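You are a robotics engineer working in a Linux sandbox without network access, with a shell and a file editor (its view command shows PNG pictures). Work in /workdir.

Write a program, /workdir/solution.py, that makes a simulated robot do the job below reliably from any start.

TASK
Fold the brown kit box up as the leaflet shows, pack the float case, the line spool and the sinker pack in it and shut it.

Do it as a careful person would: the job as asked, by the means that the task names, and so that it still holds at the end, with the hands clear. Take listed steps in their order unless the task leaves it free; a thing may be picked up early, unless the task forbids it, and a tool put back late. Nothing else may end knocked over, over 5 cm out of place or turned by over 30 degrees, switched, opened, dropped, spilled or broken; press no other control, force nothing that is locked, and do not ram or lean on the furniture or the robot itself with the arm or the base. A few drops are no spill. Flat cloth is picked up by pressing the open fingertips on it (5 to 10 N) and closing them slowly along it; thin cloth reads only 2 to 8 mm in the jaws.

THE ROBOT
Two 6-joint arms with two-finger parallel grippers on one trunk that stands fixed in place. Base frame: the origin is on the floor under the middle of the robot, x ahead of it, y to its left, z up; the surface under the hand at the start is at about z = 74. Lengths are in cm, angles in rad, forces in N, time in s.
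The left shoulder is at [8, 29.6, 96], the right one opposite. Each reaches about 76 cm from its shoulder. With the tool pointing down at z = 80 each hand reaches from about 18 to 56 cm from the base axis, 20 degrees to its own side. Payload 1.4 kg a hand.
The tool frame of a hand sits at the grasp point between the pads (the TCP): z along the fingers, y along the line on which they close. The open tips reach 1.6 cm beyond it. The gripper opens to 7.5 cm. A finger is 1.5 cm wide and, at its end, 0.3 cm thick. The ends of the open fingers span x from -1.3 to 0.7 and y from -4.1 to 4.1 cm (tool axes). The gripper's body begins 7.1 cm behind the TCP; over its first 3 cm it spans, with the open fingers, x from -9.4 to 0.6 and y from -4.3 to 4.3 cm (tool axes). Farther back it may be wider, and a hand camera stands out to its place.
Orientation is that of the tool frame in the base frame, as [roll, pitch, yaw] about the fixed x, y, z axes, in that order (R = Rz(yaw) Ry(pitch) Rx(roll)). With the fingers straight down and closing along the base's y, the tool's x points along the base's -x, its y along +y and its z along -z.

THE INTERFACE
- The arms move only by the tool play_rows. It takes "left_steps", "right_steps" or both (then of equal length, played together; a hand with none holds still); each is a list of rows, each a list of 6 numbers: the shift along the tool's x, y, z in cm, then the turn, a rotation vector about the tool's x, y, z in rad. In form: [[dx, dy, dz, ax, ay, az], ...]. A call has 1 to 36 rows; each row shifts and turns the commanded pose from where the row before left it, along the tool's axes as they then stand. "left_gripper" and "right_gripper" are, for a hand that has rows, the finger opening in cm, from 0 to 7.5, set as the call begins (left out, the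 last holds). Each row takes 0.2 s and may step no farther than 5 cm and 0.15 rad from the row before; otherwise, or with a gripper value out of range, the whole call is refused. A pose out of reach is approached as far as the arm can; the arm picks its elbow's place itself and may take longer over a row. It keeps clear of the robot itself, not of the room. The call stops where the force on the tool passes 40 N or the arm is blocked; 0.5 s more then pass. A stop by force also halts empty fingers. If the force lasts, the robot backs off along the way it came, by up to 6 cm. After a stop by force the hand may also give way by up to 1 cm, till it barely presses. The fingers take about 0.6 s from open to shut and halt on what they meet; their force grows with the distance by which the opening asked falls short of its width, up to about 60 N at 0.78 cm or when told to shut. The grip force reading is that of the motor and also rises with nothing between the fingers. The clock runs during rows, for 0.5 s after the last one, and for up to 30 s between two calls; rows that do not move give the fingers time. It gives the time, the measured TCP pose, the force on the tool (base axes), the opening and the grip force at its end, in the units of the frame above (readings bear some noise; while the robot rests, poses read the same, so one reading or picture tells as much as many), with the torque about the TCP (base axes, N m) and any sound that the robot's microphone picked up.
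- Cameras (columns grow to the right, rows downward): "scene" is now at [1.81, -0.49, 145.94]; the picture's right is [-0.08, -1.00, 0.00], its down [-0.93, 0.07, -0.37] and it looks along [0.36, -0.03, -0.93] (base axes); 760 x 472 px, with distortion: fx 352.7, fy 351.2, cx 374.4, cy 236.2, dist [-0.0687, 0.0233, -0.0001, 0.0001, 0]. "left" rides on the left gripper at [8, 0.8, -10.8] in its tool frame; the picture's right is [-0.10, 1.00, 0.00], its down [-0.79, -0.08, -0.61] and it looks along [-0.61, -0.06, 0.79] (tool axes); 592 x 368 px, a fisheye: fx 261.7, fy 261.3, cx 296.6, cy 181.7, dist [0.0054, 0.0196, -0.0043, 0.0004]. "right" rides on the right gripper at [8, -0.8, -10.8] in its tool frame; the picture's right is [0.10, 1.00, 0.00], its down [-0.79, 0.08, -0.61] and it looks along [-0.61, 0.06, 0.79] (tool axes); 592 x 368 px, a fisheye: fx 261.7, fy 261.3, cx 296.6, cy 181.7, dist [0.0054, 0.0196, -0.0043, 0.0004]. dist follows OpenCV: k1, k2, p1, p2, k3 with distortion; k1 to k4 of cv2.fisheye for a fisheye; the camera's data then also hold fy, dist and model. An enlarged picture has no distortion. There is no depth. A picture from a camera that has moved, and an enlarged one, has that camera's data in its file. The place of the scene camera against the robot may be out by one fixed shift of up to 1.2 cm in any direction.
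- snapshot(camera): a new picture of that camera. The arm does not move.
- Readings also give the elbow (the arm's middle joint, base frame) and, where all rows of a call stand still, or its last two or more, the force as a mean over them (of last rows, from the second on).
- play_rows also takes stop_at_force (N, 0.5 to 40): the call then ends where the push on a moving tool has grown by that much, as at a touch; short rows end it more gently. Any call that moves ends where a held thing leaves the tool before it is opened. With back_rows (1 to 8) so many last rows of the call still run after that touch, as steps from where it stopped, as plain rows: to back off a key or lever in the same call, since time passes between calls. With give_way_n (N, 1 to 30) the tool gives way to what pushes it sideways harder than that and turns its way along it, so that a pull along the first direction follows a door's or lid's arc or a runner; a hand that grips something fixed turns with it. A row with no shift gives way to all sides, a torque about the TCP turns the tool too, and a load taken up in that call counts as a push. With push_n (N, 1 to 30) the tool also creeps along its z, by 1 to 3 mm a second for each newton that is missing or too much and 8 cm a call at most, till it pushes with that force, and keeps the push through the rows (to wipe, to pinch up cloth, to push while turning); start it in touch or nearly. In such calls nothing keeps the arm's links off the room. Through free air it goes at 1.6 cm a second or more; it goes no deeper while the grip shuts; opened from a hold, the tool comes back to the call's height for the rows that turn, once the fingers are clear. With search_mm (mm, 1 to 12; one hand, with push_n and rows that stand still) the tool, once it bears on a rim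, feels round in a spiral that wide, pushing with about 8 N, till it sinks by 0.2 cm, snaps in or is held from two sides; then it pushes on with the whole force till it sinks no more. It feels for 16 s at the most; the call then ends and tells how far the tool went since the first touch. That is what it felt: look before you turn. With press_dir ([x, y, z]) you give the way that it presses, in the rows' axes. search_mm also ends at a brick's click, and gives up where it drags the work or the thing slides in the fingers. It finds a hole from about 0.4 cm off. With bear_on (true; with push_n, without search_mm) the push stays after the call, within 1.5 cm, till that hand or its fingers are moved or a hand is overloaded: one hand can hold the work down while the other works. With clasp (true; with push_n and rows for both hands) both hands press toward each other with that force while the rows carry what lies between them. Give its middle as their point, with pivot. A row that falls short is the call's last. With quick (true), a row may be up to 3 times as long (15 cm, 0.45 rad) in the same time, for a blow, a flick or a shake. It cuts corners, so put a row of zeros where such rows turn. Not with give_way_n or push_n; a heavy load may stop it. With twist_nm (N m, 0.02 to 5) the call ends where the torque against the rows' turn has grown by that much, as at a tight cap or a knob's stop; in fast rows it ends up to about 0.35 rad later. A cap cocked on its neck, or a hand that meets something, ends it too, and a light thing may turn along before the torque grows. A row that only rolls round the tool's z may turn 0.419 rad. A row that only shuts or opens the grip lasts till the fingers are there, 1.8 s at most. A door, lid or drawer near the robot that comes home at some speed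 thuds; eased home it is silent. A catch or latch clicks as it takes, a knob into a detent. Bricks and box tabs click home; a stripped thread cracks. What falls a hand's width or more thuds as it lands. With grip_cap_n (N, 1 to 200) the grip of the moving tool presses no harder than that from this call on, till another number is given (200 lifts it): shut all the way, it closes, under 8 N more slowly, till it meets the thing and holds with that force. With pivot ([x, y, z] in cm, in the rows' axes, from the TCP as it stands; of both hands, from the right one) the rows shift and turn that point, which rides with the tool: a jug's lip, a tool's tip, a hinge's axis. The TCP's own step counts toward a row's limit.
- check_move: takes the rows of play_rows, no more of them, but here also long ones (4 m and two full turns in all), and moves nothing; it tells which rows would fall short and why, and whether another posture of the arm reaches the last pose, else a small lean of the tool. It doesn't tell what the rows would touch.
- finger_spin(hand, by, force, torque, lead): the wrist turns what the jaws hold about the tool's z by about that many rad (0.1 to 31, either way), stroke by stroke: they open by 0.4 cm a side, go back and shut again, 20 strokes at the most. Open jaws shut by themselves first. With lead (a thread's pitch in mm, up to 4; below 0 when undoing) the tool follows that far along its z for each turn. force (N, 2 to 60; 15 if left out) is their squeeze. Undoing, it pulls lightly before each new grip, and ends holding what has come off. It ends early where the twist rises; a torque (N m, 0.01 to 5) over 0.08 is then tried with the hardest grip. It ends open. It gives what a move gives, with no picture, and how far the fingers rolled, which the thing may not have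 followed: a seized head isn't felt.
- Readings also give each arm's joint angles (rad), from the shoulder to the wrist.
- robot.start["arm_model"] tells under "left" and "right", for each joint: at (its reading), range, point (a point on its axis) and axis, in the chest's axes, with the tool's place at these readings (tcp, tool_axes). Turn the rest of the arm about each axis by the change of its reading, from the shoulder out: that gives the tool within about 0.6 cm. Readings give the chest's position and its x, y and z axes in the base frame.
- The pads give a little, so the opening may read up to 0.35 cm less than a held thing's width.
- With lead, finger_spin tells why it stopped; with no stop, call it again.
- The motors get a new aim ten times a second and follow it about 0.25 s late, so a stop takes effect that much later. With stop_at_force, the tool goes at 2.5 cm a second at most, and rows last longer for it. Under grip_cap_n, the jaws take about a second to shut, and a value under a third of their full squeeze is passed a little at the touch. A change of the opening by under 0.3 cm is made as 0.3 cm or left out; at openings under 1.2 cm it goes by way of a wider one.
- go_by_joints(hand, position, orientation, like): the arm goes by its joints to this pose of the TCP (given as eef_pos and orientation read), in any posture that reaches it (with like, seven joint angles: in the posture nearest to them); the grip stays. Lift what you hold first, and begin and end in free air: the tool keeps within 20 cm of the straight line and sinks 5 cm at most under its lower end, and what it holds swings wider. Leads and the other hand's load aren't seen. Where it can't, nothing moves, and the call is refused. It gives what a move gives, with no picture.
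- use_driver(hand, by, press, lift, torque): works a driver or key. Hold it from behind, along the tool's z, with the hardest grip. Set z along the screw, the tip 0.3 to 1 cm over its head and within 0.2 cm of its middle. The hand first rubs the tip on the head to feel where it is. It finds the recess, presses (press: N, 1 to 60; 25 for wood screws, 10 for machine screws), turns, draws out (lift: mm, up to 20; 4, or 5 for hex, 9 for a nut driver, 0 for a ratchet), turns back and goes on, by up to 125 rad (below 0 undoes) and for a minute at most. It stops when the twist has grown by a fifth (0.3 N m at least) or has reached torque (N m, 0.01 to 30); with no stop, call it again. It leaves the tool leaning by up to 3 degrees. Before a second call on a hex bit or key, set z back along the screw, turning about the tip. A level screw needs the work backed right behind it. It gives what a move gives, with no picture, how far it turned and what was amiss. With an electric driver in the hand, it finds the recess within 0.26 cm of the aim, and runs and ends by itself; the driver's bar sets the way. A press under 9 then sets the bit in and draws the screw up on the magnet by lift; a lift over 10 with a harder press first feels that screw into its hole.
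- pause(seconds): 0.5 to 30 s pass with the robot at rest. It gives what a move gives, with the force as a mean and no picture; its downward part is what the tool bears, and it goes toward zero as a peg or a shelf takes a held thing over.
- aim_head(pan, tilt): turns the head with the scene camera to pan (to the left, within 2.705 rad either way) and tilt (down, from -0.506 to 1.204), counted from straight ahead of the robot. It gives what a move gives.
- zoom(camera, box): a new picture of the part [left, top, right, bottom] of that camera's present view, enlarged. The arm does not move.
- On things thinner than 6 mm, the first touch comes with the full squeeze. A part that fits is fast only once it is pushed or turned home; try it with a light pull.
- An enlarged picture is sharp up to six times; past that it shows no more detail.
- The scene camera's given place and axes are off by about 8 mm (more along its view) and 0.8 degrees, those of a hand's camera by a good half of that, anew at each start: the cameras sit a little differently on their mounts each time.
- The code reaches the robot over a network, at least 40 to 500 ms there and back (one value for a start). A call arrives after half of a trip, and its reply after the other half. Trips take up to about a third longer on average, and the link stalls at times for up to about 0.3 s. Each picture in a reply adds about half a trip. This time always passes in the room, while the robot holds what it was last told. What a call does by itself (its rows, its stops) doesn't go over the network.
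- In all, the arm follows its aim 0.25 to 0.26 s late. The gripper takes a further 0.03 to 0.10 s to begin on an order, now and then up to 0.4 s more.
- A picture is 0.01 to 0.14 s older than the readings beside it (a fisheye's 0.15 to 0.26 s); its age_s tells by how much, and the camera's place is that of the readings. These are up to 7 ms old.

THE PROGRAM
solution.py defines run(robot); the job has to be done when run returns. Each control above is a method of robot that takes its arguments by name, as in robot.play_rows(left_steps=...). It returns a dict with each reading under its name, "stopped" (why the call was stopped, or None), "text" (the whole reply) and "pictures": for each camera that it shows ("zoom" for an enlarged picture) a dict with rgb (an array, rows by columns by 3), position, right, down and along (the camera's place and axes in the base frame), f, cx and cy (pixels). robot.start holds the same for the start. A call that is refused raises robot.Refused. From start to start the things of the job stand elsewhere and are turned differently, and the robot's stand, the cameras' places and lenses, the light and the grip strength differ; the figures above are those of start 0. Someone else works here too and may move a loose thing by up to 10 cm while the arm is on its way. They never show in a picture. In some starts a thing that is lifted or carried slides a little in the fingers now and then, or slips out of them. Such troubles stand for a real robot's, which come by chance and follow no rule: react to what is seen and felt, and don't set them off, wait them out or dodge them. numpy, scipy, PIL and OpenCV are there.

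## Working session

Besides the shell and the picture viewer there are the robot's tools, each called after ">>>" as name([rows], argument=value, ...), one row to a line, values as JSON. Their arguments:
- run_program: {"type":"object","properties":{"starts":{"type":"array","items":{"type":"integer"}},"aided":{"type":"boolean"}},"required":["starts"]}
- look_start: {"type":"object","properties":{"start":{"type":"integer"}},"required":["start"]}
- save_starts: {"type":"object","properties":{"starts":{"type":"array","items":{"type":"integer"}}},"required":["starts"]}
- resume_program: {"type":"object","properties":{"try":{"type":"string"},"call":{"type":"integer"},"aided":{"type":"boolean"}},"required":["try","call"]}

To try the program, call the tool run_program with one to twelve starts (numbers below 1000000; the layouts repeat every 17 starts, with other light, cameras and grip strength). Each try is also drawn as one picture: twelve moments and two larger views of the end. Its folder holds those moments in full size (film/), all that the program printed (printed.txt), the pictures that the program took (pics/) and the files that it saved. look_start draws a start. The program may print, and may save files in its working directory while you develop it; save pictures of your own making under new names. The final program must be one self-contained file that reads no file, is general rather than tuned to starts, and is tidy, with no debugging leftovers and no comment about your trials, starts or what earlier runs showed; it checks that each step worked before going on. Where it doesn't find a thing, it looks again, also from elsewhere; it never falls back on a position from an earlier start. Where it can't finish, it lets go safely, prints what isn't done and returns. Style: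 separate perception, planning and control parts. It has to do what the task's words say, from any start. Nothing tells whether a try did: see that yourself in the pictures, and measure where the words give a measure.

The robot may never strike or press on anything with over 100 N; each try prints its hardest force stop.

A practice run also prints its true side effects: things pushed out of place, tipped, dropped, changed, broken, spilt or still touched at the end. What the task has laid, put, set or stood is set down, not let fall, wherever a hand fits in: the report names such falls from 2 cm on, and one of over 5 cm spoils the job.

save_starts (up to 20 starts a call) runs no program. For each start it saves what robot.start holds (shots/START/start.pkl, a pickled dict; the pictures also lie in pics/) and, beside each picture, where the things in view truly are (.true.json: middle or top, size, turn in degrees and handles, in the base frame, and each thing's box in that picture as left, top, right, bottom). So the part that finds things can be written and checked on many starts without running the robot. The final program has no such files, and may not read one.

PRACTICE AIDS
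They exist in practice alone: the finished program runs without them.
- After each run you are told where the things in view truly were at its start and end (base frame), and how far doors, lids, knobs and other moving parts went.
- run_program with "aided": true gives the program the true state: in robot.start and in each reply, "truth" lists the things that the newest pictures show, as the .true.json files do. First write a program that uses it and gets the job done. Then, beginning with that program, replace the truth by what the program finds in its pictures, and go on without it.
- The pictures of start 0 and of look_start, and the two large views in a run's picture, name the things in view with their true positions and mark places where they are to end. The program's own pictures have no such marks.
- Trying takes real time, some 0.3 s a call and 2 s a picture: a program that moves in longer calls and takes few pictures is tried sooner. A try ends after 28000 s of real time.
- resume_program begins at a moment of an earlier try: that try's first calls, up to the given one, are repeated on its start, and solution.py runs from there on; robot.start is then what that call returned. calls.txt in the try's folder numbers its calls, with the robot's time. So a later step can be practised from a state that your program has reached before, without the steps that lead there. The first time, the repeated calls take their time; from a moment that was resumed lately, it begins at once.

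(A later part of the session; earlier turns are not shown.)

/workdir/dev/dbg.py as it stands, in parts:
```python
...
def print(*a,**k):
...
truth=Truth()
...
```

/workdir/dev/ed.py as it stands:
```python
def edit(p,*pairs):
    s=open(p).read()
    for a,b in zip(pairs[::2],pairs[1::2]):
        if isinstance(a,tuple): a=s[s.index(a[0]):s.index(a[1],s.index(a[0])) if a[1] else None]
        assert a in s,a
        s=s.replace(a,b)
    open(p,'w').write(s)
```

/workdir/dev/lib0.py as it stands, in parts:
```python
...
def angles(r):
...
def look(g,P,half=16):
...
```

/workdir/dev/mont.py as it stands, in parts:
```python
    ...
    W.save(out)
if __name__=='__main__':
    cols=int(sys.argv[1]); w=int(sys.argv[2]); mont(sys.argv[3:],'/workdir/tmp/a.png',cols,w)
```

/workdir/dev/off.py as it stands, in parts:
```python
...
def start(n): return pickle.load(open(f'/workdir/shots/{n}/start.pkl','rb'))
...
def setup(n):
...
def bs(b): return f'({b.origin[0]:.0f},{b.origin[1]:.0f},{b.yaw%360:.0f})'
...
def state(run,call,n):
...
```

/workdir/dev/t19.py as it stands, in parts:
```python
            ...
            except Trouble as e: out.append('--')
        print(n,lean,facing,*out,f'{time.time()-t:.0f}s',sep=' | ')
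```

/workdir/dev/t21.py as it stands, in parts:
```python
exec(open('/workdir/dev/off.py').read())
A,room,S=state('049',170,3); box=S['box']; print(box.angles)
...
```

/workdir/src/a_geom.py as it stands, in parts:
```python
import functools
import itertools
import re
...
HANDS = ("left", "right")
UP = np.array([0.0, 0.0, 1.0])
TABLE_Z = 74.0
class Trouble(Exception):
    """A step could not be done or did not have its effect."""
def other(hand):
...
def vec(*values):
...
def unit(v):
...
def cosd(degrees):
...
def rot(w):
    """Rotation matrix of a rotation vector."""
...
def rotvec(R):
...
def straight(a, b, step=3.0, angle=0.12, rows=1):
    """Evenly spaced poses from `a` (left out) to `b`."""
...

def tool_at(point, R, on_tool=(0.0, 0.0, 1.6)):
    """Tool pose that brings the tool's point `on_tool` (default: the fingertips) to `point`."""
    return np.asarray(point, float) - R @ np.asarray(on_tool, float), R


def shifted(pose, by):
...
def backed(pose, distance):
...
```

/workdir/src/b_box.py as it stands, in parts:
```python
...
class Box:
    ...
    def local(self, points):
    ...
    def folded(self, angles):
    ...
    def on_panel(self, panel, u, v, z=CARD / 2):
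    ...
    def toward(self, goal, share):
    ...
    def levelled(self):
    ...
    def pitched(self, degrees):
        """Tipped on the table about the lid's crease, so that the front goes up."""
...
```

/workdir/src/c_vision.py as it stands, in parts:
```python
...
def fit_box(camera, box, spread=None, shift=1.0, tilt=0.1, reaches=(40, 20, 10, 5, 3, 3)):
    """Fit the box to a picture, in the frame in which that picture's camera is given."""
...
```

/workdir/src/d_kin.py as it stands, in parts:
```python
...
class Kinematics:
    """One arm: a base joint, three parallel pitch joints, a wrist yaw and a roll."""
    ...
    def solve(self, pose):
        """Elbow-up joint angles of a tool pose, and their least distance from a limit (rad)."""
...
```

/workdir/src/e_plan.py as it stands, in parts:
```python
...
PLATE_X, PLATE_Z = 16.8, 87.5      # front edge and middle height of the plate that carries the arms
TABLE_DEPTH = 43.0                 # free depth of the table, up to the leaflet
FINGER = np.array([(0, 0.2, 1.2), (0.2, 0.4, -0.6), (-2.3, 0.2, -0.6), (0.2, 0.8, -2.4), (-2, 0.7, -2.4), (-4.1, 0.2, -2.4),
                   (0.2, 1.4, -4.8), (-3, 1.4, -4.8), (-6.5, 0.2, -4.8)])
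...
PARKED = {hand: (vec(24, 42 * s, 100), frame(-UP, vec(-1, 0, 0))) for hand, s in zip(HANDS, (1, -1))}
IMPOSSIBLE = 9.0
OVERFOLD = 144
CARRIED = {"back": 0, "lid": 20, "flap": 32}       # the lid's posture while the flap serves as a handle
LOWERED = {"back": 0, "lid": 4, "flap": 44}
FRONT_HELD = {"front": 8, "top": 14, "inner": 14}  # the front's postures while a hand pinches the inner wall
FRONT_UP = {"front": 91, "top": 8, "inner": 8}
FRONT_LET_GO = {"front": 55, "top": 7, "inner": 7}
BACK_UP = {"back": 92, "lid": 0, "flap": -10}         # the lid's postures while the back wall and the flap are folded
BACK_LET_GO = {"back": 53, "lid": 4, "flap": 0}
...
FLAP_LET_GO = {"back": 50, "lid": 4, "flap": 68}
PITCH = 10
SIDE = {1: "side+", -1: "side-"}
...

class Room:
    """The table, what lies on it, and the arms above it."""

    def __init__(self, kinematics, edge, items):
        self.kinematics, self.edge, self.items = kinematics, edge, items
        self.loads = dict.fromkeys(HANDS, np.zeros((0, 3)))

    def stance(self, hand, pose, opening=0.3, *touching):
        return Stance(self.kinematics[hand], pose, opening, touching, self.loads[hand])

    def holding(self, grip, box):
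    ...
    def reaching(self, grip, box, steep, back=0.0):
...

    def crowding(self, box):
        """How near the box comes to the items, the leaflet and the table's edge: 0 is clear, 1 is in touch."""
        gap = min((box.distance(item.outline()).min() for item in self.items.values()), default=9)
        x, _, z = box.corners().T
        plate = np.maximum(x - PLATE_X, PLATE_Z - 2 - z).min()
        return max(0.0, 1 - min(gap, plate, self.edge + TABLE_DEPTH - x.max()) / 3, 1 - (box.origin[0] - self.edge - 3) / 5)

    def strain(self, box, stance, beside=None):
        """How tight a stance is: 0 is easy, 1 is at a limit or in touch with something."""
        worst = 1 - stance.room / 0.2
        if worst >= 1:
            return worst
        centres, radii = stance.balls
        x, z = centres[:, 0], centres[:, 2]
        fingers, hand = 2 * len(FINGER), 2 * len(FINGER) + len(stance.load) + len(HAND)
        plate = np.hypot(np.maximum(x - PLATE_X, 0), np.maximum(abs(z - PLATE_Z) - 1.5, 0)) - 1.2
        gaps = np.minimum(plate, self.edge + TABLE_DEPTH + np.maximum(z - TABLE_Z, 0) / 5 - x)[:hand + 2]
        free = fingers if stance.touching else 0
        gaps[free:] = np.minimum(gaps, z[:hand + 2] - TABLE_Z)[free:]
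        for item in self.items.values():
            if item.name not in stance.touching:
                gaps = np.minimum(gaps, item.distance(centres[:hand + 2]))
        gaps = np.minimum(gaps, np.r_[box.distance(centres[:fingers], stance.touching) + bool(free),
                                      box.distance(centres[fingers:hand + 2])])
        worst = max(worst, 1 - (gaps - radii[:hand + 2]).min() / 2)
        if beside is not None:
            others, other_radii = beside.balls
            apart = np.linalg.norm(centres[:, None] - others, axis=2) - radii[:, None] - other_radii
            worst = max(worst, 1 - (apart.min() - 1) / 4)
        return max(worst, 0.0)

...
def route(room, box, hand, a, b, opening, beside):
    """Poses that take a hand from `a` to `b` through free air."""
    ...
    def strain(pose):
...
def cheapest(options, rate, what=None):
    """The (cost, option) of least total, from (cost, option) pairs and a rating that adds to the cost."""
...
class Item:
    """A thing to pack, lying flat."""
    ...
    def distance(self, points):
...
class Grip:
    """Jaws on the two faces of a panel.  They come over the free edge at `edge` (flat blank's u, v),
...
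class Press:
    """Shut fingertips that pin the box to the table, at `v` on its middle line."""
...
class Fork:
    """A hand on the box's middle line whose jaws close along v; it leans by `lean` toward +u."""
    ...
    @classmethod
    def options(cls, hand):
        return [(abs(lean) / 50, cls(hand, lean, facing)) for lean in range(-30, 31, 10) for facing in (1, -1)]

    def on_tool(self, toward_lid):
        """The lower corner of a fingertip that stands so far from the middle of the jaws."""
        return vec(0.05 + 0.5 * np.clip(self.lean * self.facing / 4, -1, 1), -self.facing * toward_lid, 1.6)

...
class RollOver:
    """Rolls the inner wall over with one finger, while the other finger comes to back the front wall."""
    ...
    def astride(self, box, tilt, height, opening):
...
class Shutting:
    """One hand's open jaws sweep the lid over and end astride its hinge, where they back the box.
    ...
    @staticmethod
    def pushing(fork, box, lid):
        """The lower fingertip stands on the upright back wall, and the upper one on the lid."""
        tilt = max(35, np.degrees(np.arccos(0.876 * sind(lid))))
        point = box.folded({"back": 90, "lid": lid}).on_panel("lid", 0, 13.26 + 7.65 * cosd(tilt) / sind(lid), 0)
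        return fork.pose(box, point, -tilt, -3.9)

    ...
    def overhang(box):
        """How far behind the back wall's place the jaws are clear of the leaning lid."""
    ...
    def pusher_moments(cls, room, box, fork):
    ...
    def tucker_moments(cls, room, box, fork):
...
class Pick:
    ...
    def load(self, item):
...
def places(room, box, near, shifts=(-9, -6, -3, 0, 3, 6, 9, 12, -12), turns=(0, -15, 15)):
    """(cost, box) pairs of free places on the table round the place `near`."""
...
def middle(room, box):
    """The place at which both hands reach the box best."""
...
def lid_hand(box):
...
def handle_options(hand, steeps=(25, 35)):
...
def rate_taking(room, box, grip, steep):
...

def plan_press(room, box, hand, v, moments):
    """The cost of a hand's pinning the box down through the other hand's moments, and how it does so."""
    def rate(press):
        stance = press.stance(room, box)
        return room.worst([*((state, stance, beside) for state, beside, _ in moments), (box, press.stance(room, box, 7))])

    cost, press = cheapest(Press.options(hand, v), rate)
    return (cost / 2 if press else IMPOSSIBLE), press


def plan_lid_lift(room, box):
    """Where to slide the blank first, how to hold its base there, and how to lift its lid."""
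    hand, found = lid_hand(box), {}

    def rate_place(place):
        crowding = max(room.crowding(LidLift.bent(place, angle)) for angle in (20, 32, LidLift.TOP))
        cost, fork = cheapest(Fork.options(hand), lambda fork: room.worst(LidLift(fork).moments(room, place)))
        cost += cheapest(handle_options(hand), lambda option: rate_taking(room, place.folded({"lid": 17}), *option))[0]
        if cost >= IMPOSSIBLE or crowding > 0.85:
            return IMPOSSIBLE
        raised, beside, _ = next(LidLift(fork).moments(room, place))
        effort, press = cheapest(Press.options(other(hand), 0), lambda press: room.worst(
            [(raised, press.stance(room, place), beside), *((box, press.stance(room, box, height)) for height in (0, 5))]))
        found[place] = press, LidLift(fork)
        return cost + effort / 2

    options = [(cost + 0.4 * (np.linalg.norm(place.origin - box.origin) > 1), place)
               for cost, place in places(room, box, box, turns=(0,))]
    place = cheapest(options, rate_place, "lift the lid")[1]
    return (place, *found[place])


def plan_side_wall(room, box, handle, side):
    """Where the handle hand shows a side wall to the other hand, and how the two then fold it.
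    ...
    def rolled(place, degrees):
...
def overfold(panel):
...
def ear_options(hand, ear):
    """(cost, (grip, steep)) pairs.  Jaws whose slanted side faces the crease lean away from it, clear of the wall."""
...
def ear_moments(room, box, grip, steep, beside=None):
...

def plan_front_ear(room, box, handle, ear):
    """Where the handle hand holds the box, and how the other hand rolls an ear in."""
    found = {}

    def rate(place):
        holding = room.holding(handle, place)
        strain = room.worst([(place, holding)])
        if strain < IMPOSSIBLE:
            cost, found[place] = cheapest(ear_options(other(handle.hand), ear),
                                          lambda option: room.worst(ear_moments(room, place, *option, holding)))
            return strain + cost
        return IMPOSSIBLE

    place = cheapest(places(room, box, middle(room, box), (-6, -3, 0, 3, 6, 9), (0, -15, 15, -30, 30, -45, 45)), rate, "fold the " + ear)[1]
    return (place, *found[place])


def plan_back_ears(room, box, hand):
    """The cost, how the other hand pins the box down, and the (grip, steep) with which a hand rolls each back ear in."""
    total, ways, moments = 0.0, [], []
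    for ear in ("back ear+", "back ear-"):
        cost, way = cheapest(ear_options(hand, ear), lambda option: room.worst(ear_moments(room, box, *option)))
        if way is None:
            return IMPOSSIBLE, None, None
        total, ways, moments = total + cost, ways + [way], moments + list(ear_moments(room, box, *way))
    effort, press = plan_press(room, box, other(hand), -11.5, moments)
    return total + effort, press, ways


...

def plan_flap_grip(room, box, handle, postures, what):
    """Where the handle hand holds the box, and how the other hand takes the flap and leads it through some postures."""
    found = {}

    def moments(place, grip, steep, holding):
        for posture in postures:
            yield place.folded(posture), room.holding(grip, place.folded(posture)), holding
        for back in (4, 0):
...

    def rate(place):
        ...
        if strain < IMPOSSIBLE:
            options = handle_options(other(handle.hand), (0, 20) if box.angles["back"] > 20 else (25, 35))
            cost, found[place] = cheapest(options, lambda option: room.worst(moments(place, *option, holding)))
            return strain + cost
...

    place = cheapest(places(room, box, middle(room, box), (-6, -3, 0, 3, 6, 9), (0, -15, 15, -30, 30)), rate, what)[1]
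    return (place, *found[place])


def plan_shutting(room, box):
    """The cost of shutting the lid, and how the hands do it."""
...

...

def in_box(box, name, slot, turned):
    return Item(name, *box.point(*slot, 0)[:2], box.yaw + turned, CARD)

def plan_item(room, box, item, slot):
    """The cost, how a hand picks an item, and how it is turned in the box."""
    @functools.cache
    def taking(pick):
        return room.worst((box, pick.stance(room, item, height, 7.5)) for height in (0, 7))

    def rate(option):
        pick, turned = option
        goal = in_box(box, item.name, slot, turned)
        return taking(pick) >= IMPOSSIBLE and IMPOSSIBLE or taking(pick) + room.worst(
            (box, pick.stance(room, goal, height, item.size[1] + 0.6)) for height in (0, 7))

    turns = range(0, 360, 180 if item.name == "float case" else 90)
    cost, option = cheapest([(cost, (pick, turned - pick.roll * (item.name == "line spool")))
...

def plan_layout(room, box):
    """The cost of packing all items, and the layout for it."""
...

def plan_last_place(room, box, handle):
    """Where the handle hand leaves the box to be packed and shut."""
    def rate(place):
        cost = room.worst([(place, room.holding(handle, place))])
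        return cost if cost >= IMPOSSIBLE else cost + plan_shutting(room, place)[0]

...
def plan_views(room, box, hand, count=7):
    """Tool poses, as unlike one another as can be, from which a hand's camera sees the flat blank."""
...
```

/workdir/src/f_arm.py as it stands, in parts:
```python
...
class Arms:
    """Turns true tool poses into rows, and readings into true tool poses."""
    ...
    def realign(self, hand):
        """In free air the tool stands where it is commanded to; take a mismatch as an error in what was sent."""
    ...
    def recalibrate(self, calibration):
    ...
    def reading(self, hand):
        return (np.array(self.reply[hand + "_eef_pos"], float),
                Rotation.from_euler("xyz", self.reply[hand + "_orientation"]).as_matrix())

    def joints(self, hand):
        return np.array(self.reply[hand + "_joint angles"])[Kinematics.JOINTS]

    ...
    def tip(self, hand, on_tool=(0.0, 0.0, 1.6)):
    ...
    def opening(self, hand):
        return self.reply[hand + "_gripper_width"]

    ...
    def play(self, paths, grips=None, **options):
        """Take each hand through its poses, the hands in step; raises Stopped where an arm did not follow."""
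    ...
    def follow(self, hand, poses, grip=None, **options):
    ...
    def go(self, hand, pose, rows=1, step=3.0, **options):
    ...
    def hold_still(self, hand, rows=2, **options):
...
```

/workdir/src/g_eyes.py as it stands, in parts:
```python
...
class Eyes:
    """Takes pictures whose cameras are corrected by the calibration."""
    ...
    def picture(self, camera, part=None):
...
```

View /workdir/tmp/a.png

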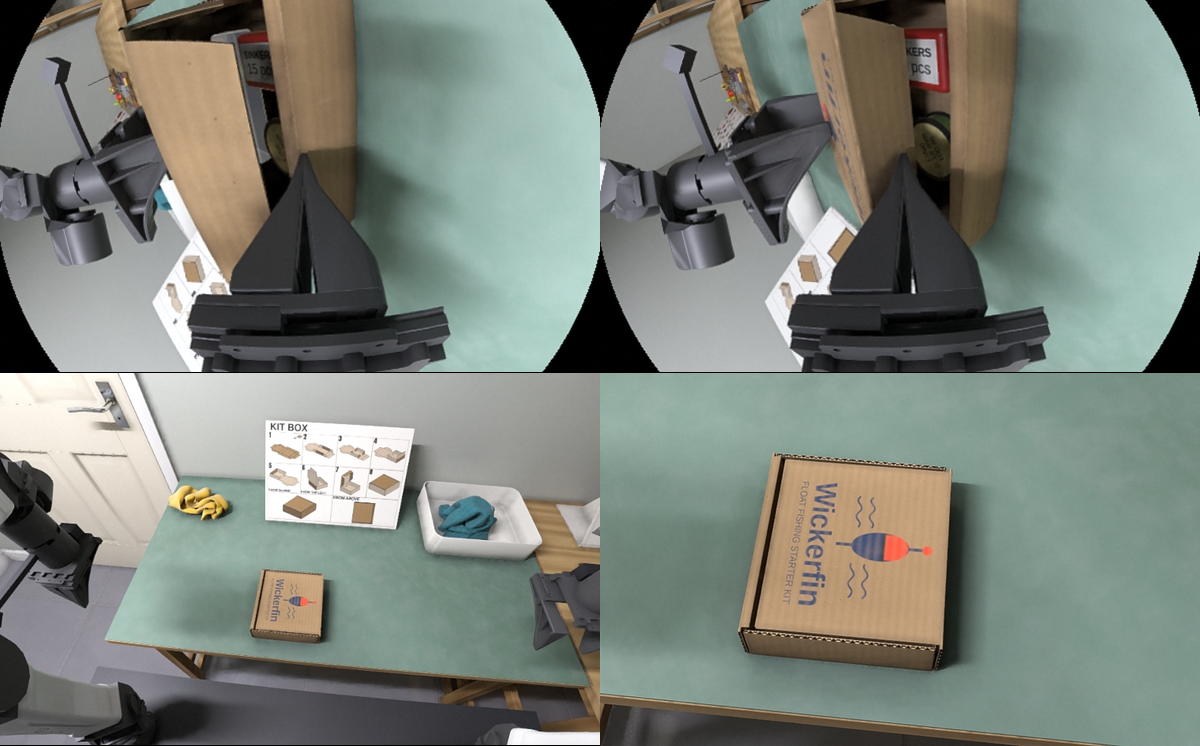

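```bash
cd /workdir; cp -r src old/src_v1 2>/dev/null; cat > src/h_job.py <<'E'


# ======================================================================================
# Control: handling the box
# ======================================================================================

class Handling:
    """The box as it is believed to stand, the hands' holds on it, and the moves that all steps share."""

    def __init__(self, robot):
        self.arms = Arms(robot)
        self.eyes = Eyes(self.arms)
        self.room = self.box = self.press = None
        self.grips = self.arms.laden

    # ---- free moves

    def beside(self, hand):
        """The stance of the other arm."""
        return self.room.stance(other(hand), self.arms.pose(other(hand)), self.arms.opening(other(hand)))

    def travel(self, hand, pose, opening=None):
        arms = self.arms
        path = route(self.room, self.box, hand, arms.aim[hand], pose, max(opening or 0, arms.opening(hand)), self.beside(hand))
        arms.follow(hand, path + [pose], opening, **({} if opening is None else {"grip_cap_n": 200}))
        arms.realign(hand)

    def park(self, hand):
        if np.linalg.norm(self.arms.aim[hand][0] - PARKED[hand][0]) > 3:
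            self.travel(hand, PARKED[hand])

    def withdraw(self, hand, by):
        """Shift a hand, as far as it reaches."""
        poses = straight(self.arms.aim[hand], shifted(self.arms.aim[hand], by), 1.5)
        poses = list(itertools.takewhile(lambda pose: self.room.within_reach(hand, pose), poses))
        if poses:
            self.arms.follow(hand, poses)

    def make_way(self, hand, moments):
        """Move a free hand aside if it is in the way at one of these (box, the other arm's stance) moments."""
        def in_the_way(pose):
            stance = self.room.stance(hand, pose, self.arms.opening(hand))
            stance.room *= 2
            return max(self.room.strain(box, stance, beside) for box, beside in moments) > 0.3

        if in_the_way(self.arms.aim[hand]):
            aside = vec(0, 1 if hand == "left" else -1, 0)
            poses = (shifted(self.arms.aim[hand], far * unit(way)) for far in (6, 12) for way in (UP, UP + aside, aside))
            self.travel(hand, next(itertools.filterfalse(in_the_way, poses), PARKED[hand]))

    def approach(self, hand, pose_at, opening, **doubts):
        """Go to a pose that depends on the box's place and look from there, till the box is where it was expected."""
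        for _ in range(3):
            pose = pose_at(self.box)
            if other(hand) not in self.grips and not self.press:
                self.make_way(other(hand), [(self.box, self.room.stance(hand, pose, opening))])
            self.travel(hand, pose, opening)
            self.look(hand, **doubts)
            if np.linalg.norm(pose_at(self.box)[0] - pose[0]) < 3:
                return
        raise Trouble("the box does not stay in its place")

    # ---- pinching

    def take(self, grip, steep):
        """Pinch a panel, coming `steep` degrees steeper than it stands; the panel turns up into the jaws."""
        arms, hand = self.arms, grip.hand
        self.approach(hand, lambda box: backed(grip.steep(box, steep), 4), grip.opening(steep))
        arms.follow(hand, [backed(grip.steep(self.box, steep), back) for back in (4, 2.6, 1.3, 0, 0)])
        self.box = self.box.folded({grip.panel: self.box.angles[grip.panel] + steep})
        arms.go(hand, grip.pose(self.box), rows=4, grip=0, grip_cap_n=200)
        arms.hold_still(hand, 1, grip=0)
        self.grips[hand] = grip
        self.check_grips()

    def check_grips(self):
        for hand, grip in list(self.grips.items()):
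            if not 0.1 < self.arms.opening(hand) < 1.2:
                del self.grips[hand]
                raise Trouble(f"the {hand} hand does not hold the {grip.panel}")

    def release(self, hand, opening=4.0):
        self.arms.hold_still(hand, 1, grip=opening)
        self.grips.pop(hand, None)
        self.withdraw(hand, -4.5 * self.arms.aim[hand][1][:, 2])

    def carry(self, *states, pulls=(0, 0), step=2.5, angle=0.09):
        """Take the box through the given states, with all hands that grip it.

        The hands pull the lid taut between them, with a force that runs through the values of `pulls`."""
        boxes = []
        for goal in states:
            last = (boxes or [self.box])[-1]
            between = [last.toward(goal, share) for share in (0, 0.5, 1)]
            n = max(sum(len(straight(grip.pose(a), grip.pose(b), step, angle)) for a, b in zip(between, between[1:]))
                    for grip in self.grips.values())
            boxes += [last.toward(goal, i / n) for i in range(1, n + 1)]
        paths, shares = {}, np.linspace(0, 1, len(boxes) + 1)[1:]
        for hand, grip in self.grips.items():
            q, Q = grip.pose(self.box)
            p, R = (q, Q) if pulls[0] else self.arms.aim[hand]
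            tensions = np.interp(shares, np.linspace(0, 1, len(pulls)), pulls) * (1 if grip.panel == "flap" else -1)
            paths[hand] = []
            for box, share, tension in zip(boxes, shares, tensions):
                t, T = grip.pose(box)
                pose = t + (p - q) * (1 - share), rot(rotvec(R @ Q.T) * (1 - share)) @ T
                paths[hand].append(self.arms.kinematics[hand].pushing(pose, box.place("lid")[1][:, 1] * tension, box.on_panel("lid", 0, 28.55)))
        try:
            self.arms.play(paths)
        finally:
            self.box = min([self.box] + boxes, key=lambda box: sum(apart(grip.pose(box), self.arms.pose(hand)) for hand, grip in self.grips.items()))
        self.box = boxes[-1]
        self.check_grips()

    def bring(self, place):
        """Carry the box to a place with the one hand that grips it, the other hand making way."""
        (holder, grip), = self.grips.items()
        states = [self.box.toward(place, share) for share in (0.25, 0.5, 0.75, 1)]
        self.make_way(other(holder), [(state, self.room.holding(grip, state)) for state in states])
        self.carry(place)

    def crease(self, rest, over, pull=0):
        """Fold by way of `rest` to `over`, let the crease set, and come back."""
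        self.carry(rest, over, pulls=(0, pull, pull, pull))
        self.arms.wait(7)
        self.carry(rest, pulls=(pull, 0))

    # ---- pinning

    def hold_down(self, press, place=None):
        """Pin the box to the table, after sliding it to `place`."""
        arms, hand, high = self.arms, press.hand, 3 if self.box.angles["side+"] < 20 else 7

        def pressing(box, force):
            return arms.pushing(hand, press.pose(box), force, press.on_tool)

        self.approach(hand, lambda box: press.pose(box, high), 0)
        arms.follow(hand, [press.pose(self.box, height) for height in (high, 3, 1.8, 0.9, 0.5)])
        self.press = press
        if place and np.linalg.norm(place.origin - self.box.origin) > 1.5:
            arms.go(hand, pressing(self.box, -10 * UP), rows=3)
            arms.go(hand, pressing(place, 4 * unit(place.origin - self.box.origin) - 10 * UP), step=1.0)
            self.box = place
        arms.go(hand, pressing(self.box, -22 * UP), rows=4)

    def let_up(self):
        hand, self.press = self.press.hand, None
        pose = self.arms.pose(hand)
        self.arms.follow(hand, [shifted(pose, 0.6 * UP)])
        self.withdraw(hand, (4.5 if self.box.angles["side+"] < 20 else 7.5) * UP)

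    def let_go(self):
        """Set the box down if it is held, and take both hands off it."""
        for move in (self.lower, self.open_hands, *(functools.partial(self.park, hand) for hand in HANDS)):
            with contextlib.suppress(Trouble):
                move()

    def lower(self):
        for hand, grip in list(self.grips.items()):
            if not 0.1 < self.arms.opening(hand) < 1.2 or len(self.grips) > 1 and hand == list(self.grips)[-1]:
                self.release(hand)
                self.box = self.box.folded({grip.panel: 0.55 * self.box.angles[grip.panel]})
        if self.grips and self.box.R[2, 2] < cosd(4):
            self.bring(self.box.levelled())

    def open_hands(self):
        if self.press:
            self.let_up()
        for hand in HANDS:
            if np.linalg.norm(self.arms.aim[hand][0] - PARKED[hand][0]) > 3:
                self.release(hand, max(3.0, self.arms.opening(hand)))
        self.box = self.box.levelled()
E
cat > src/i_steps.py <<'E'


# ======================================================================================
# Control: the steps of the job
# ======================================================================================

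class Job(Seeing):

    def __init__(self, robot):
        super().__init__(robot)
        self.layout = None

    # ---- handles

    def raise_lid(self):
        """Hold the base down and lift the lid by the flap's cut edge, till it stays clear of the table."""
        place, press, lift = plan_lid_lift(self.room, self.box)
        arms, hand = self.arms, lift.fork.hand
        self.hold_down(press, place)
        self.approach(hand, lambda box: lift.pose(box, 0, 1, 4), lift.OPENING)
        box = self.box

        def lifting(angle, along, across, beyond=0.0):
            force = lift.bent(box, angle).place("lid")[1] @ vec(0, -along, across)
            return arms.pushing(hand, lift.pose(box, angle, beyond), force, lift.on_tool)

        arms.follow(hand, [lift.pose(box, 0, 1, height) for height in (4, 2.5, 1.2, 0.5)] + [lifting(0, 0, -3, 1)] * 2)
        arms.go(hand, lifting(0, 9, -3), rows=6)
        arms.go(hand, lifting(0, 8, 0), rows=2)
        arms.follow(hand, [lifting(angle, 7, min(1.5, angle / 7)) for angle in (0.5, 1, 2, 3, *np.linspace(5, lift.TOP, 20))])
        arms.follow(hand, [lifting(angle, 3.5, 0) for angle in np.linspace(lift.TOP, lift.LET_GO + 2, 8)]
                    + [lift.pose(box, lift.LET_GO, 1.5), lift.pose(box, lift.LET_GO, 1.5, 4)])
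        self.box = box.folded({"lid": 13})
        self.let_up()
        self.look(hand)
        if self.box.angles["back"] + self.box.angles["lid"] < LEAST_LIFT:
            raise Trouble("the lid has not come up")

    def hold_flap(self):
        """The flap is the box's handle till the ears are in."""
        hand = lid_hand(self.box)
        if hand not in self.grips:
            if self.box.angles["back"] + self.box.angles["lid"] < LEAST_LIFT:
                self.raise_lid()
            self.take(*plan_handle(self.room, self.box))
        return self.grips[hand]

    def hold_front(self):
        """The double front wall is the box's handle from then on."""
        hand = other(lid_hand(self.box))
        if hand not in self.grips:
            self.take(plan_front_handle(self.room, self.box), 0)
        return self.grips[hand]

    # ---- folding

    def fold_side_wall(self, side):
        handle, panel = self.hold_flap(), SIDE[side]
        place, grip, steep, up, down = plan_side_wall(self.room, self.box.folded(CARRIED), handle, side)
        self.bring(place)
        self.carry(place.rolled(side, up))
        self.take(grip, steep)
        self.crease(place.rolled(side, (up + down) / 2).folded({panel: 85}), place.rolled(side, down).folded({panel: OVERFOLD}))
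        self.release(grip.hand)
        self.bring(place.folded({panel: 83}))
        self.check_fold(panel, 70)

    def roll_in(self, grip, steep):
        """Fold an ear or a wing by rolling the hand that pinches it."""
        self.take(grip, steep)
        box, over = self.box, overfold(grip.panel)
        self.crease(box.folded({grip.panel: 0.6 * over - 2}), box.folded({grip.panel: over}))

    def fold_front_ear(self, ear):
        place, grip, steep = plan_rolling_in(self.room, self.box.folded(LOWERED), self.hold_flap(), ear)
        self.bring(place)
        self.roll_in(grip, steep)
        self.release(grip.hand)

    def set_down(self):
        handle = self.hold_flap()
        place = plan_rest_place(self.room, self.box.folded(LOWERED), handle)
        self.bring(place)
        self.carry(place.folded({"lid": 8, "flap": 32}))
        self.release(handle.hand)
        self.box = self.box.folded({"lid": 12, "flap": 20})
        self.look(handle.hand)

    def fold_back_ear(self, ear):
        """The hand keeps hold of the ear."""
        hand = lid_hand(self.box)
        if hand in self.grips:
            self.release(hand)
        press, ways = plan_back_ears(self.room, self.box, self.press)
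        if not self.press:
            self.hold_down(press)
        self.roll_in(*ways[ear])

    def raise_front(self):
        """One hand tips the box by a back ear, so that the other gets hold of the front's free edge and folds it up."""
        hand = lid_hand(self.box)
        if hand not in self.grips:
            self.take(*plan_ear_handle(self.room, self.box))
        if self.press:
            self.let_up()
        press, grip, _ = plan_front(self.room, self.box)
        flat = self.box
        self.travel(grip.hand, backed(grip.steep(flat.pitched(PITCH), 20), 6), grip.opening(20))
        self.carry(flat.pitched(PITCH))
        self.take(grip, 20)
        self.carry(flat.folded(FRONT_HELD))
        self.release(hand)
        self.hold_down(press)
        self.crease(self.box.folded(FRONT_LET_GO), self.box.folded(FRONT_UP))
        self.release(grip.hand)
        self.box = self.box.folded({"front": 51, "top": 2, "inner": 2})
        self.check_fold("front", 35)

    def roll_over(self):
        """Roll the wall top and the inner wall over the ears, and end with the jaws astride the double wall."""
        press, _, fork = plan_front(self.room, self.box, self.press)
        arms, hand, way = self.arms, fork.hand, RollOver(fork)
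        if not self.press:
            self.hold_down(press)
        self.approach(hand, lambda box: way.pose(box, 0, 3), way.OPENING)
        box = self.box

        def pushing(share):
            normal = way.bent(box, share).place("inner")[1][:, 2]
            force = np.interp(share, (0, 0.3, 0.9, 1.2, 2), (0, 2, 4, 8, 11))
            return arms.pushing(hand, way.pose(box, share), force * normal, way.on_tool)

        self.box = box.folded({"front": 53, "top": 53, "inner": 41})
        arms.follow(hand, [way.pose(box, 0, off) for off in (3, 2, 1)] + [pushing(share) for share in np.linspace(0, 2, 24)])
        for tilt, height, opening in ((30, 3.6, 4.2), (20, 3.0, 3.8), (10, 2.6, 3.4), (0, 2.3, 3.0)):
            arms.go(hand, arms.pushing(hand, way.astride(box, tilt, height, opening), box.way(0, 2, -7)), rows=3, grip=opening)
        self.seat_tabs(way)
        self.box = box.folded(FRONT_DONE)
        handle = Grip(hand, "front", 0, -fork.lean, -fork.facing, 3.0)
        arms.hold_still(hand, 1, grip=2.4, grip_cap_n=200)
        arms.go(hand, handle.pose(self.box), rows=3)
        arms.hold_still(hand, 1, grip=0)
        self.grips[hand] = handle
        self.let_up()

    def seat_tabs(self, way):
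        """Work the inner wall up to the front wall by squeezing them low down, and push it down till its tabs click."""
        arms, hand, clicks = self.arms, way.fork.hand, self.arms.clicks
        for attempt in range(8):
            arms.go(hand, way.astride(self.box, 0, max(1.3, 2.3 - attempt / 2), 1.0), rows=3, grip=2.2, grip_cap_n=200)
            arms.hold_still(hand, 1, grip=0)
            if arms.opening(hand) < 1.1:
                arms.hold_still(hand, 1, grip=0, grip_cap_n=10)
                here = arms.pose(hand)
                for force in (10, 15, 20):
                    if arms.clicks < clicks + 2:
                        arms.go(hand, arms.pushing(hand, shifted(here, -force / 50 * UP), -force * UP), rows=2)
                arms.go(hand, arms.pose(hand), rows=2)
            if arms.clicks >= clicks + 2:
                return
        raise Trouble("the tabs have not clicked")

    def fold_by_flap(self, over, let_go, rest, pull=0):
        place, grip, steep = plan_flap_grip(self.room, self.box, self.hold_front(), (over, let_go))
        self.bring(place)
        self.take(grip, steep)
        self.crease(self.box.folded(let_go), self.box.folded(over), pull)
        self.release(grip.hand)
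        self.box = self.box.folded(rest)
        self.look(grip.hand, back=12, lid=12)

    def raise_back_wall(self):
        self.fold_by_flap(BACK_UP, BACK_LET_GO, BACK_REST, pull=9)
        if self.box.angles["back"] < 12:
            raise Trouble("the back wall has not come up")

    def fold_wing(self, wing):
        place, grip, steep = plan_rolling_in(self.room, self.box, self.hold_front(), wing)
        self.bring(place)
        self.roll_in(grip, steep)
        self.release(grip.hand)
        self.check_fold(wing, 80)

    def fold_flap(self):
        lid = {name: self.box.angles[name] for name in ("back", "lid")}
        self.fold_by_flap(FLAP_OVER, {**lid, "flap": 72}, {**lid, "flap": 66})
        self.check_fold("flap", 45)

    def leave_box(self):
        handle = self.hold_front()
        self.bring(plan_last_place(self.room, self.box, handle))
        self.release(handle.hand, 3.0)
        self.look(handle.hand)

    # ---- packing

    def pack(self, name):
        arms, room = self.arms, self.room
        if name not in room.items:
            return
        self.layout = self.layout or plan_layout(room, self.box)
        for _ in range(4):
            item = room.items[name]
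            pick, turned = plan_item(room, self.box, item, self.layout[name])
            hand = pick.hand
            self.park(other(hand))
            self.travel(hand, pick.pose(item, 7), 7.5)
            self.look_at_item(name, hand)
            if apart(pick.pose(room.items[name]), pick.pose(item)) < 3:
                break
        item = room.items[name]
        arms.follow(hand, [pick.pose(item, height) for height in (7, 5, 3, 1.5, 0.6, 0, 0)])
        arms.hold_still(hand, 1, grip=0, grip_cap_n=25)
        self.check_item(hand, item)
        room.loads[hand] = pick.load(room.items.pop(name))
        arms.follow(hand, [pick.pose(item, height) for height in (0.5, 1.5, 3, 5)])
        self.check_item(hand, item)
        self.approach(hand, lambda box: pick.pose(in_box(box, name, self.layout[name], turned), 7), None)
        self.check_item(hand, item)
        goal = in_box(self.box, name, self.layout[name], turned)
        arms.follow(hand, [pick.pose(goal, height) for height in (7, 5.5, 4, 2.5, 1.3, 0.5, 0, -0.3, -0.3)])
        self.check_item(hand, item)
        if arms.pose(hand)[0][2] > pick.pose(goal)[0][2] + 1.0:
            raise Trouble(f"the {name} does not go down into the box")
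        arms.hold_still(hand, 2, grip=item.size[1] + 0.8)
        room.loads[hand] = NO_LOAD
        arms.follow(hand, [pick.pose(goal, height) for height in (0.5, 1.5, 3, 5, 7.5)])

    def check_item(self, hand, item):
        if abs(self.arms.opening(hand) - item.size[1]) > 0.8:
            self.room.loads[hand] = NO_LOAD
            raise Trouble(f"the {hand} hand does not hold the {item.name}")

    # ---- shutting

    def shut(self):
        way = plan_shutting(self.room, self.box)
        self.approach(way.pusher.hand, lambda box: way.raising(way.pusher, box, way.overhang(box)), 0)
        self.approach(way.tucker.hand, lambda box: way.backing(way.tucker, box, 2.5), 0)
        self.sweep_lid(way)
        self.tuck_flap(way)
        self.press_lid(way)

    def pushing_lid(self, way, lid, backing=0.0):
        """The pusher's aim with the lid at this angle, while it backs the box with a force."""
        force = 2.6 * self.box.folded({"back": 90, "lid": lid}).place("lid")[1][:, 2] + self.box.way(0, -backing, 0)
        return self.arms.pushing(way.pusher.hand, way.pushing(way.pusher, self.box, lid), force, way.on_pusher)

    def sweep_lid(self, way):
        """Push the back wall up against the other hand, spread the jaws onto the lid, and turn it down till the wings are in."""
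        arms, box, pusher, tucker = self.arms, self.box, way.pusher, way.tucker

        def backing(force):
            return arms.pushing(tucker.hand, way.backing(tucker, box), box.way(0, force, 0), way.on_tucker)

        def raising(off, opening, force):
            return arms.pushing(pusher.hand, way.raising(pusher, box, off, opening), box.way(0, -force, 0), pusher.on_tool(opening / 2))

        arms.go(tucker.hand, backing(0), rows=4)
        arms.go(pusher.hand, raising(6, 0, 0), step=1.5)
        shares = np.r_[np.linspace(0, 1, 13), 1]
        arms.play({pusher.hand: [raising(6 - 6 * share, 0, 7 * share) for share in shares], tucker.hand: [backing(7 * share) for share in shares]})
        if box.local(arms.tip(pusher.hand))[1] - box.local(arms.tip(tucker.hand))[1] > 17.8:
            raise Trouble("the back wall does not come up")
        for opening in (2.5, 5, 7.5):
            arms.go(pusher.hand, raising(0, opening, 7), grip=opening)
        arms.follow(pusher.hand, [self.pushing_lid(way, lid, 5.5) for lid in np.linspace(way.SPREAD, way.RAISED, 18)])
        arms.play({pusher.hand: [self.pushing_lid(way, way.RAISED, force) for force in (4, 2, 0, 0)],
                   tucker.hand: [backing(force) for force in (5, 3, 1, 0)]})
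        self.box = box.folded({"back": 90, "lid": way.RAISED + 2})
        self.look(tucker.hand, back=1)
        if self.box.angles["lid"] < way.RAISED - 10:
            raise Trouble("the wings have not gone in")

    def tuck_flap(self, way):
        """Push the flap in past the front wall, and lower the lid till the flap is caught behind that wall."""
        arms, box, pusher, tucker = self.arms, self.box, way.pusher, way.tucker
        bent, tucked = box.folded({"flap": way.TUCKED["flap"]}), box.folded(way.TUCKED)

        def tucking(state, force):
            return arms.pushing(tucker.hand, way.tucking(tucker, state), force * state.place("flap")[1][:, 2], way.on_tucker)

        arms.follow(tucker.hand, [way.backing(tucker, box, 2.5), way.tucking(tucker, box, 2), way.tucking(tucker, box, 0.5)])
        shares = np.linspace(0, 1, 9)[1:]
        arms.play({pusher.hand: [self.pushing_lid(way, way.RAISED, 3.5 * share) for share in shares],
                   tucker.hand: [tucking(box.toward(bent, share), 3.5 * share) for share in shares]})
        arms.play({pusher.hand: [self.pushing_lid(way, way.RAISED + (80 - way.RAISED) * share, 3.5) for share in shares],
                   tucker.hand: [tucking(bent.toward(tucked, share), 3.5) for share in shares]})
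        arms.go(pusher.hand, self.pushing_lid(way, 85, 3.5), rows=3)
        arms.play({pusher.hand: [self.pushing_lid(way, 85, force) for force in (3, 2, 1, 0)],
                   tucker.hand: [tucking(tucked, force) for force in (2, 1, 0)] + [shifted(way.tucking(tucker, tucked, 2), UP)]})
        self.box = box.folded({"lid": 86, "flap": 90})

    def press_lid(self, way):
        arms, box, tucker = self.arms, self.box, way.tucker
        arms.follow(tucker.hand, [shifted(arms.aim[tucker.hand], 4 * UP), way.pressing(tucker, box, 4)])
        self.look(tucker.hand, back=1, flap=15)
        if self.box.angles["lid"] < 78:
            raise Trouble("the flap has not gone in")
        arms.go(tucker.hand, way.pressing(tucker, box, 0), rows=5)
        arms.go(tucker.hand, arms.pushing(tucker.hand, way.pressing(tucker, box, 0), -7 * UP), rows=4)
        self.withdraw(way.pusher.hand, box.way(0, 3, 6))
        arms.wait(8)
        arms.follow(tucker.hand, [way.pressing(tucker, box, height) for height in (0, 1, 3, 6)])
        arms.wait(3)
        self.box = box.folded({"lid": 90})
        self.look(tucker.hand, back=3)
        if self.box.angles["back"] + self.box.angles["lid"] < 175:
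            raise Trouble("the lid does not stay shut")

    def steps(self):
        """(what, how) pairs, in their order."""
        def each(words, method, *things):
            return [(words.format(thing), functools.partial(method, thing)) for thing in things]

        return [("find the things", self.survey),
                *each("fold side wall {:+}", self.fold_side_wall, 1, -1),
                *each("fold {}", self.fold_front_ear, "front ear+", "front ear-"),
                ("set the box down", self.set_down),
                *each("fold {}", self.fold_back_ear, "back ear+", "back ear-"),
                ("fold the front wall", self.raise_front),
                ("lock the inner wall", self.roll_over),
                ("fold the back wall", self.raise_back_wall),
                *each("fold {}", self.fold_wing, "wing+", "wing-"),
                ("fold the flap", self.fold_flap),
                ("put the box ready for packing", self.leave_box),
                *each("pack the {}", self.pack, *Item.SIZES),
                ("shut the lid", self.shut)]
E
cat > src/hb_seeing.py <<'E'


class Seeing(Handling):
    def check_fold(self, panel, least):
        self.look(None, **{panel: 15})
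        if self.box.angles[panel] < least:
            raise Trouble(f"the {panel} has sprung back")

    def survey(self):
        pass

    def calibrate(self):
        """Look at the flat blank from many sides, to learn the arms' errors."""
        arms, sightings = self.arms, []
        for hand in HANDS:
            for pose in plan_views(self.room, self.box, hand):
                self.travel(hand, pose, 7.5)
                seen, points = fit_box(self.eyes.picture(hand), self.box)
                if points > 60:
                    sightings.append((hand, arms.reading(hand), arms.joints(hand), seen))
            self.park(hand)
        calibration, self.box, misfits = calibrate(arms.kinematics, sightings, self.box)
        arms.recalibrate(calibration)
        print('cal', misfits.round(1), self.box.origin - truth.box.origin, self.box.yaw - truth.box.yaw)
        print('CAL', [calibration[hand].errors.round(4).tolist() for hand in HANDS])
E
mv src/hb_seeing.py src/i_seeing.py; mv src/i_steps.py src/j_steps.py
python3 - <<'E'
exec(open('dev/ed.py').read())
edit('src/a_geom.py',"import functools\n","import contextlib\nimport functools\n",
"def tool_at(",'''def apart(a, b):
    """How unlike two poses are: their distance, and 1 cm for each 6 degrees between them."""
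    return np.linalg.norm(a[0] - b[0]) + 10 * np.linalg.norm(rotvec(a[1].T @ b[1]))


def tool_at(''')
edit('src/f_arm.py',"    def pushing(",'''    def wait(self, seconds):
        self.reply = self.robot.pause(seconds=seconds)

    def pushing(''')
edit('src/h_job.py',"self.room.stance(hand, pose, opening))])","self.room.stance(hand, pose, opening or 0))])")
edit('src/e_plan.py',
"self.loads = dict.fromkeys(HANDS, np.zeros((0, 3)))","self.loads = dict.fromkeys(HANDS, NO_LOAD)",
"IMPOSSIBLE = 9.0\n","NO_LOAD = np.zeros((0, 3))\nIMPOSSIBLE = 9.0\nLEAST_LIFT = 8                                     # the lid's angle from which a finger gets under the flap\n",
("BACK_UP = ","PITCH = 10"),'''FRONT_DONE = {"front": 90, "top": 80, "inner": 100, "side+": 89, "side-": 89, "front ear+": 90, "front ear-": 90}
BACK_UP = {"back": 92, "lid": 0, "flap": -10}      # the lid's postures while the back wall and the flap are folded
BACK_LET_GO = {"back": 45, "lid": 12, "flap": 0}
BACK_REST = {"back": 35, "lid": 16, "flap": 0}
FLAP_OVER = {"back": 28, "lid": 4, "flap": 128}
''',
"    def crowding(self, box):",'''    def within_reach(self, hand, pose):
        stance = self.stance(hand, pose)
        return stance.room > 0.03 and stance.from_plate().min() > 0

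    def crowding(self, box):''',
"""

class Room:""",'''
    def from_plate(self):
        """The gaps between the plate that carries the arms and the balls up to the wrist."""
        centres, radii = (part[:-7] for part in self.balls)
        return np.hypot(np.maximum(centres[:, 0] - PLATE_X, 0), np.maximum(abs(centres[:, 2] - PLATE_Z) - 1.5, 0)) - 1.2 - radii


class Room:''',
("        x, z = centres[:, 0], centres[:, 2]","        if beside is not None:"),'''        near, fingers = centres[:-7], 2 * len(FINGER)
        height, free = near[:, 2] - TABLE_Z, fingers if stance.touching else 0
        gaps = self.edge + TABLE_DEPTH + np.maximum(height, 0) / 5 - near[:, 0]
        gaps[free:] = np.minimum(gaps, height)[free:]
        for item in self.items.values():
            if item.name not in stance.touching:
                gaps = np.minimum(gaps, item.distance(near))
        gaps = np.minimum(gaps, np.r_[box.distance(near[:fingers], stance.touching) + bool(free), box.distance(near[fingers:])])
        worst = max(worst, 1 - min((gaps - radii[:-7]).min(), stance.from_plate().min()) / 2)
''',
"def plan_press(",'''def plan_handle(room, box):
    return cheapest(handle_options(lid_hand(box)), lambda option: rate_taking(room, box, *option), "take the flap")[1]


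def plan_front_handle(room, box):
    grips = [(cost, Grip(fork.hand, "front", 0, -fork.lean, -fork.facing, 3.0)) for cost, fork in Fork.options(other(lid_hand(box)), box)]
    return cheapest(grips, lambda grip: room.worst([(box, room.holding(grip, box))]), "take the front wall")[1]


def plan_ear_handle(room, box):
    options = [option for ear in ("back ear+", "back ear-") for option in ear_options(lid_hand(box), ear) if option[1][1] == 0]
    return cheapest(options, lambda option: rate_taking(room, box, *option), "take a back ear")[1]


def plan_press(''',
('    def options(cls, hand):\n        return [(abs(lean) / 50, cls(hand, lean, facing))',"    def on_tool(self"),'''    def options(cls, hand, box):
        """The hand's camera is on the robot's side."""
        return [(abs(lean) / 50, cls(hand, lean, -np.sign(box.R[0, 0]))) for lean in range(-40, 41, 10)]

''',
"cheapest(Fork.options(hand), lambda fork: room.worst(LidLift","cheapest(Fork.options(hand, box), lambda fork: room.worst(LidLift",
"def plan_front_ear(room, box, handle, ear):\n    \"\"\"Where the handle hand holds the box, and how the other hand rolls an ear in.","def plan_rolling_in(room, box, handle, ear):\n    \"\"\"Where the handle hand holds the box, and how the other hand rolls an ear or a wing in.",
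("def plan_press(","def plan_lid_lift"),'''def rate_press(room, box, hand, v, moments, given=None):
    """The cost of a hand's pinning the box down through the other hand's moments, and how it does so."""
    def rate(press):
        stance = press.stance(room, box)
        return room.worst([*((state, stance, beside) for state, beside, _ in moments), (box, press.stance(room, box, 7))])

    cost, press = (0, given) if given else cheapest(Press.options(hand, v), rate)
    return (cost / 2 if press else IMPOSSIBLE), press


''',
("def plan_back_ears(","def plan_flap_grip"),'''def rate_back_ears(room, box, press=None):
    """The cost, how one hand pins the box down, and the (grip, steep) with which the other rolls each back ear in."""
    hand, total, ways, moments = lid_hand(box), 0.0, {}, []
    beside = press and press.stance(room, box)
    for ear in ("back ear+", "back ear-"):
        if box.angles[ear] < 85:
            cost, ways[ear] = cheapest(ear_options(hand, ear), lambda option: room.worst(ear_moments(room, box, *option, beside)))
            if cost >= IMPOSSIBLE:
                return IMPOSSIBLE, None, None
            total, moments = total + cost, moments + list(ear_moments(room, box, *ways[ear]))
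    effort, press = rate_press(room, box, other(hand), -11.5, moments, press)
    return total + effort, press, ways


def rate_front(room, box, press=None):
    """The cost, how one hand pins the box down, and the grip and the fork with which the other folds the front."""
    def lifting(grip):
        for posture in (FRONT_UP, FRONT_HELD, FRONT_LET_GO):
            yield box.folded(posture), room.holding(grip, box.folded(posture)), None
        for back in (4, 0):
            yield box.pitched(PITCH), room.reaching(grip, box.pitched(PITCH), 20, back), None

    hand, flat = other(lid_hand(box)), box.angles["front"] < 30
    raised = box.folded(FRONT_LET_GO) if flat else box
    grips = [(abs(lean) / 50, Grip(hand, "inner", 0, lean, facing)) for lean in (-30, -15, 0, 15, 30) for facing in (1, -1)]
    one, grip = cheapest(grips, lambda grip: room.worst(lifting(grip))) if flat else (0, None)
    two, fork = cheapest(Fork.options(hand, box), lambda fork: room.worst(RollOver(fork).moments(room, raised)))
    if one + two >= IMPOSSIBLE:
        return IMPOSSIBLE, None, None, None
    moments = [next(RollOver(fork).moments(room, raised))] + ([next(lifting(grip))] if flat else [])
    effort, press = rate_press(room, box, other(hand), 3, moments, press)
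    return one + two + effort, press, grip, fork


def feasible(rating, what):
    if rating[0] >= IMPOSSIBLE:
        raise Trouble(f"no way to {what}")
    return rating[1:]


def plan_back_ears(room, box, press):
    return feasible(rate_back_ears(room, box, press), "fold the back ears")


def plan_front(room, box, press=None):
    return feasible(rate_front(room, box, press), "fold the front wall")


def plan_rest_place(room, box, handle):
    """Where the handle hand leaves the box for its back ears and its front wall."""
    def rate(place):
        cost = room.worst([(place, room.holding(handle, place))])
        if cost < IMPOSSIBLE:
            cost += rate_back_ears(room, place.folded({"lid": 13, "flap": 20}))[0]
        if cost < IMPOSSIBLE:
            cost += rate_front(room, place.folded({"back ear+": 90, "back ear-": 90}))[0]
        return cost

    return cheapest(places(room, box, middle(room, box), (-6, -3, 0, 3, 6), (0, -15, 15, -30, 30)), rate, "set the box down")[1]


''',
"def plan_flap_grip(room, box, handle, postures, what):","def plan_flap_grip(room, box, handle, postures):",
"rate, what)[1]",'rate, "take the flap")[1]',
'(0, 20) if box.angles["back"] > 20 else (25, 35)','(0, 20) if box.angles["back"] + box.angles["lid"] > 40 else (25, 35)',
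("def plan_shutting(","def in_box"),'''def rate_shutting(room, box):
    one, pusher = cheapest(Fork.options(lid_hand(box), box), lambda fork: room.worst(Shutting.pusher_moments(room, box, fork)))
    two, tucker = cheapest(Fork.options(other(lid_hand(box)), box), lambda fork: room.worst(Shutting.tucker_moments(room, box, fork)))
    return one + two, pusher, tucker


def plan_shutting(room, box):
    return Shutting(*feasible(rate_shutting(room, box), "shut the lid"))


''',
'def plan_item(room, box, item, slot):','def rate_item(room, box, item, slot):',
("def plan_layout(","def plan_last_place"),'''def plan_item(room, box, item, slot):
    return feasible(rate_item(room, box, item, slot), "pack the " + item.name)


def plan_layout(room, box):
    """name -> (u, v) of its place in the box."""
    layouts = [(0, {"float case": (0, 3.4 * v), "line spool": (3.5 * u, -2.9 * v), "sinker pack": (-3.5 * u, -2.9 * v)})
               for u in (1, -1) for v in (1, -1)]
    return cheapest(layouts, lambda layout: sum(rate_item(room, box, item, layout[name])[0] for name, item in room.items.items()),
                    "pack the box")[1]


''',"cost + plan_shutting(room, place)[0]","cost + rate_shutting(room, place)[0]")
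E
cat > dev/fake.py <<'E'
# runs the whole job on a perfect robot with a perfect belief: checks planning and routes
exec(open('/workdir/dev/off.py').read())
class Robot:
    def __init__(s,n):
        s.start=dict(start(n)); s.state={k:v for k,v in s.start.items()}; s.t=0; s.calls=0
        s.K={h:Kinematics(s.start,h) for h in HANDS}
        s.pose={h:(np.array(s.start[h+'_eef_pos']),Rotation.from_euler('xyz',s.start[h+'_orientation']).as_matrix()) for h in HANDS}
        s.width=0.2
    def reply(s): s.calls+=1; return {**s.state,'stopped':None,'text':'click click','clock':s.t}
    def pause(s,seconds): s.t+=seconds; return s.reply()
    def play_rows(s,**k):
        for h in HANDS:
            if h+'_steps' in k:
                p,R=s.pose[h]
                for r in k[h+'_steps']:
                    p,R=p+R@r[:3],R@rot(r[3:]); q,room=s.K[h].solve((p,R))
                    if room<-0.02: s.notes.add(f'limit {h[0]}{s.J.now}')
                s.pose[h]=p,R; n=len(k[h+'_steps'])
                s.state[h+'_eef_pos']=p; s.state[h+'_orientation']=Rotation.from_matrix(R).as_euler('xyz'); s.state[h+'_joint angles']=np.insert(q,2,0)
                if h+'_gripper' in k: s.state[h+'_gripper_width']=max(k[h+'_gripper'],s.width)
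        s.t+=0.2*n+0.8; return s.reply()
def trial(n,verbose=False,tweak=None):
    R=Robot(n); R.notes=set(); J=R.J=Job(R); _,J.room,J.box=setup(n); J.now='park'
    if tweak: tweak(J)
    J.look=lambda *a,**k:None; J.look_at_item=lambda *a,**k:None; J.check_item=lambda *a:None; J.check_fold=lambda *a:None
    out=[]; t0=time.time()
    try:
        for h in HANDS: J.park(h)
        for what,step in J.steps()[1:]:
            J.now=what; t=time.time()
            try: step()
            except Trouble as e:
                if 'does not come up' not in str(e): raise
            out.append(f'{bs(J.box)}'+(f'{time.time()-t:.0f}s' if time.time()-t>4 else ''))
        res='ok'
    except Trouble as e:
        res=f'FAIL {J.now}: {e} {bs(J.box)}'
        if verbose: raise
    print(n,res,f'cpu {time.time()-t0:.0f} robot {R.t:.0f}',*sorted(R.notes),*(out if verbose else []),flush=True)
    return J
if __name__=='__main__':
    for n in map(int,sys.argv[1:]): trial(n,len(sys.argv)==2)
E
python3 dev/fake.py 3 2>&1 | tail -8
```

```text
3 ok cpu 19 robot 545 (51,3,165) (36,-0,195) (39,-0,180) (39,-0,180) (36,-3,180)7s (36,-3,180) (36,-3,180) (36,-3,180) (36,-3,180) (36,-6,180) (33,-9,195) (39,-0,150) (42,-0,195) (39,-0,180) (39,-0,180) (39,-0,180) (39,-0,180) (39,-0,180)
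```

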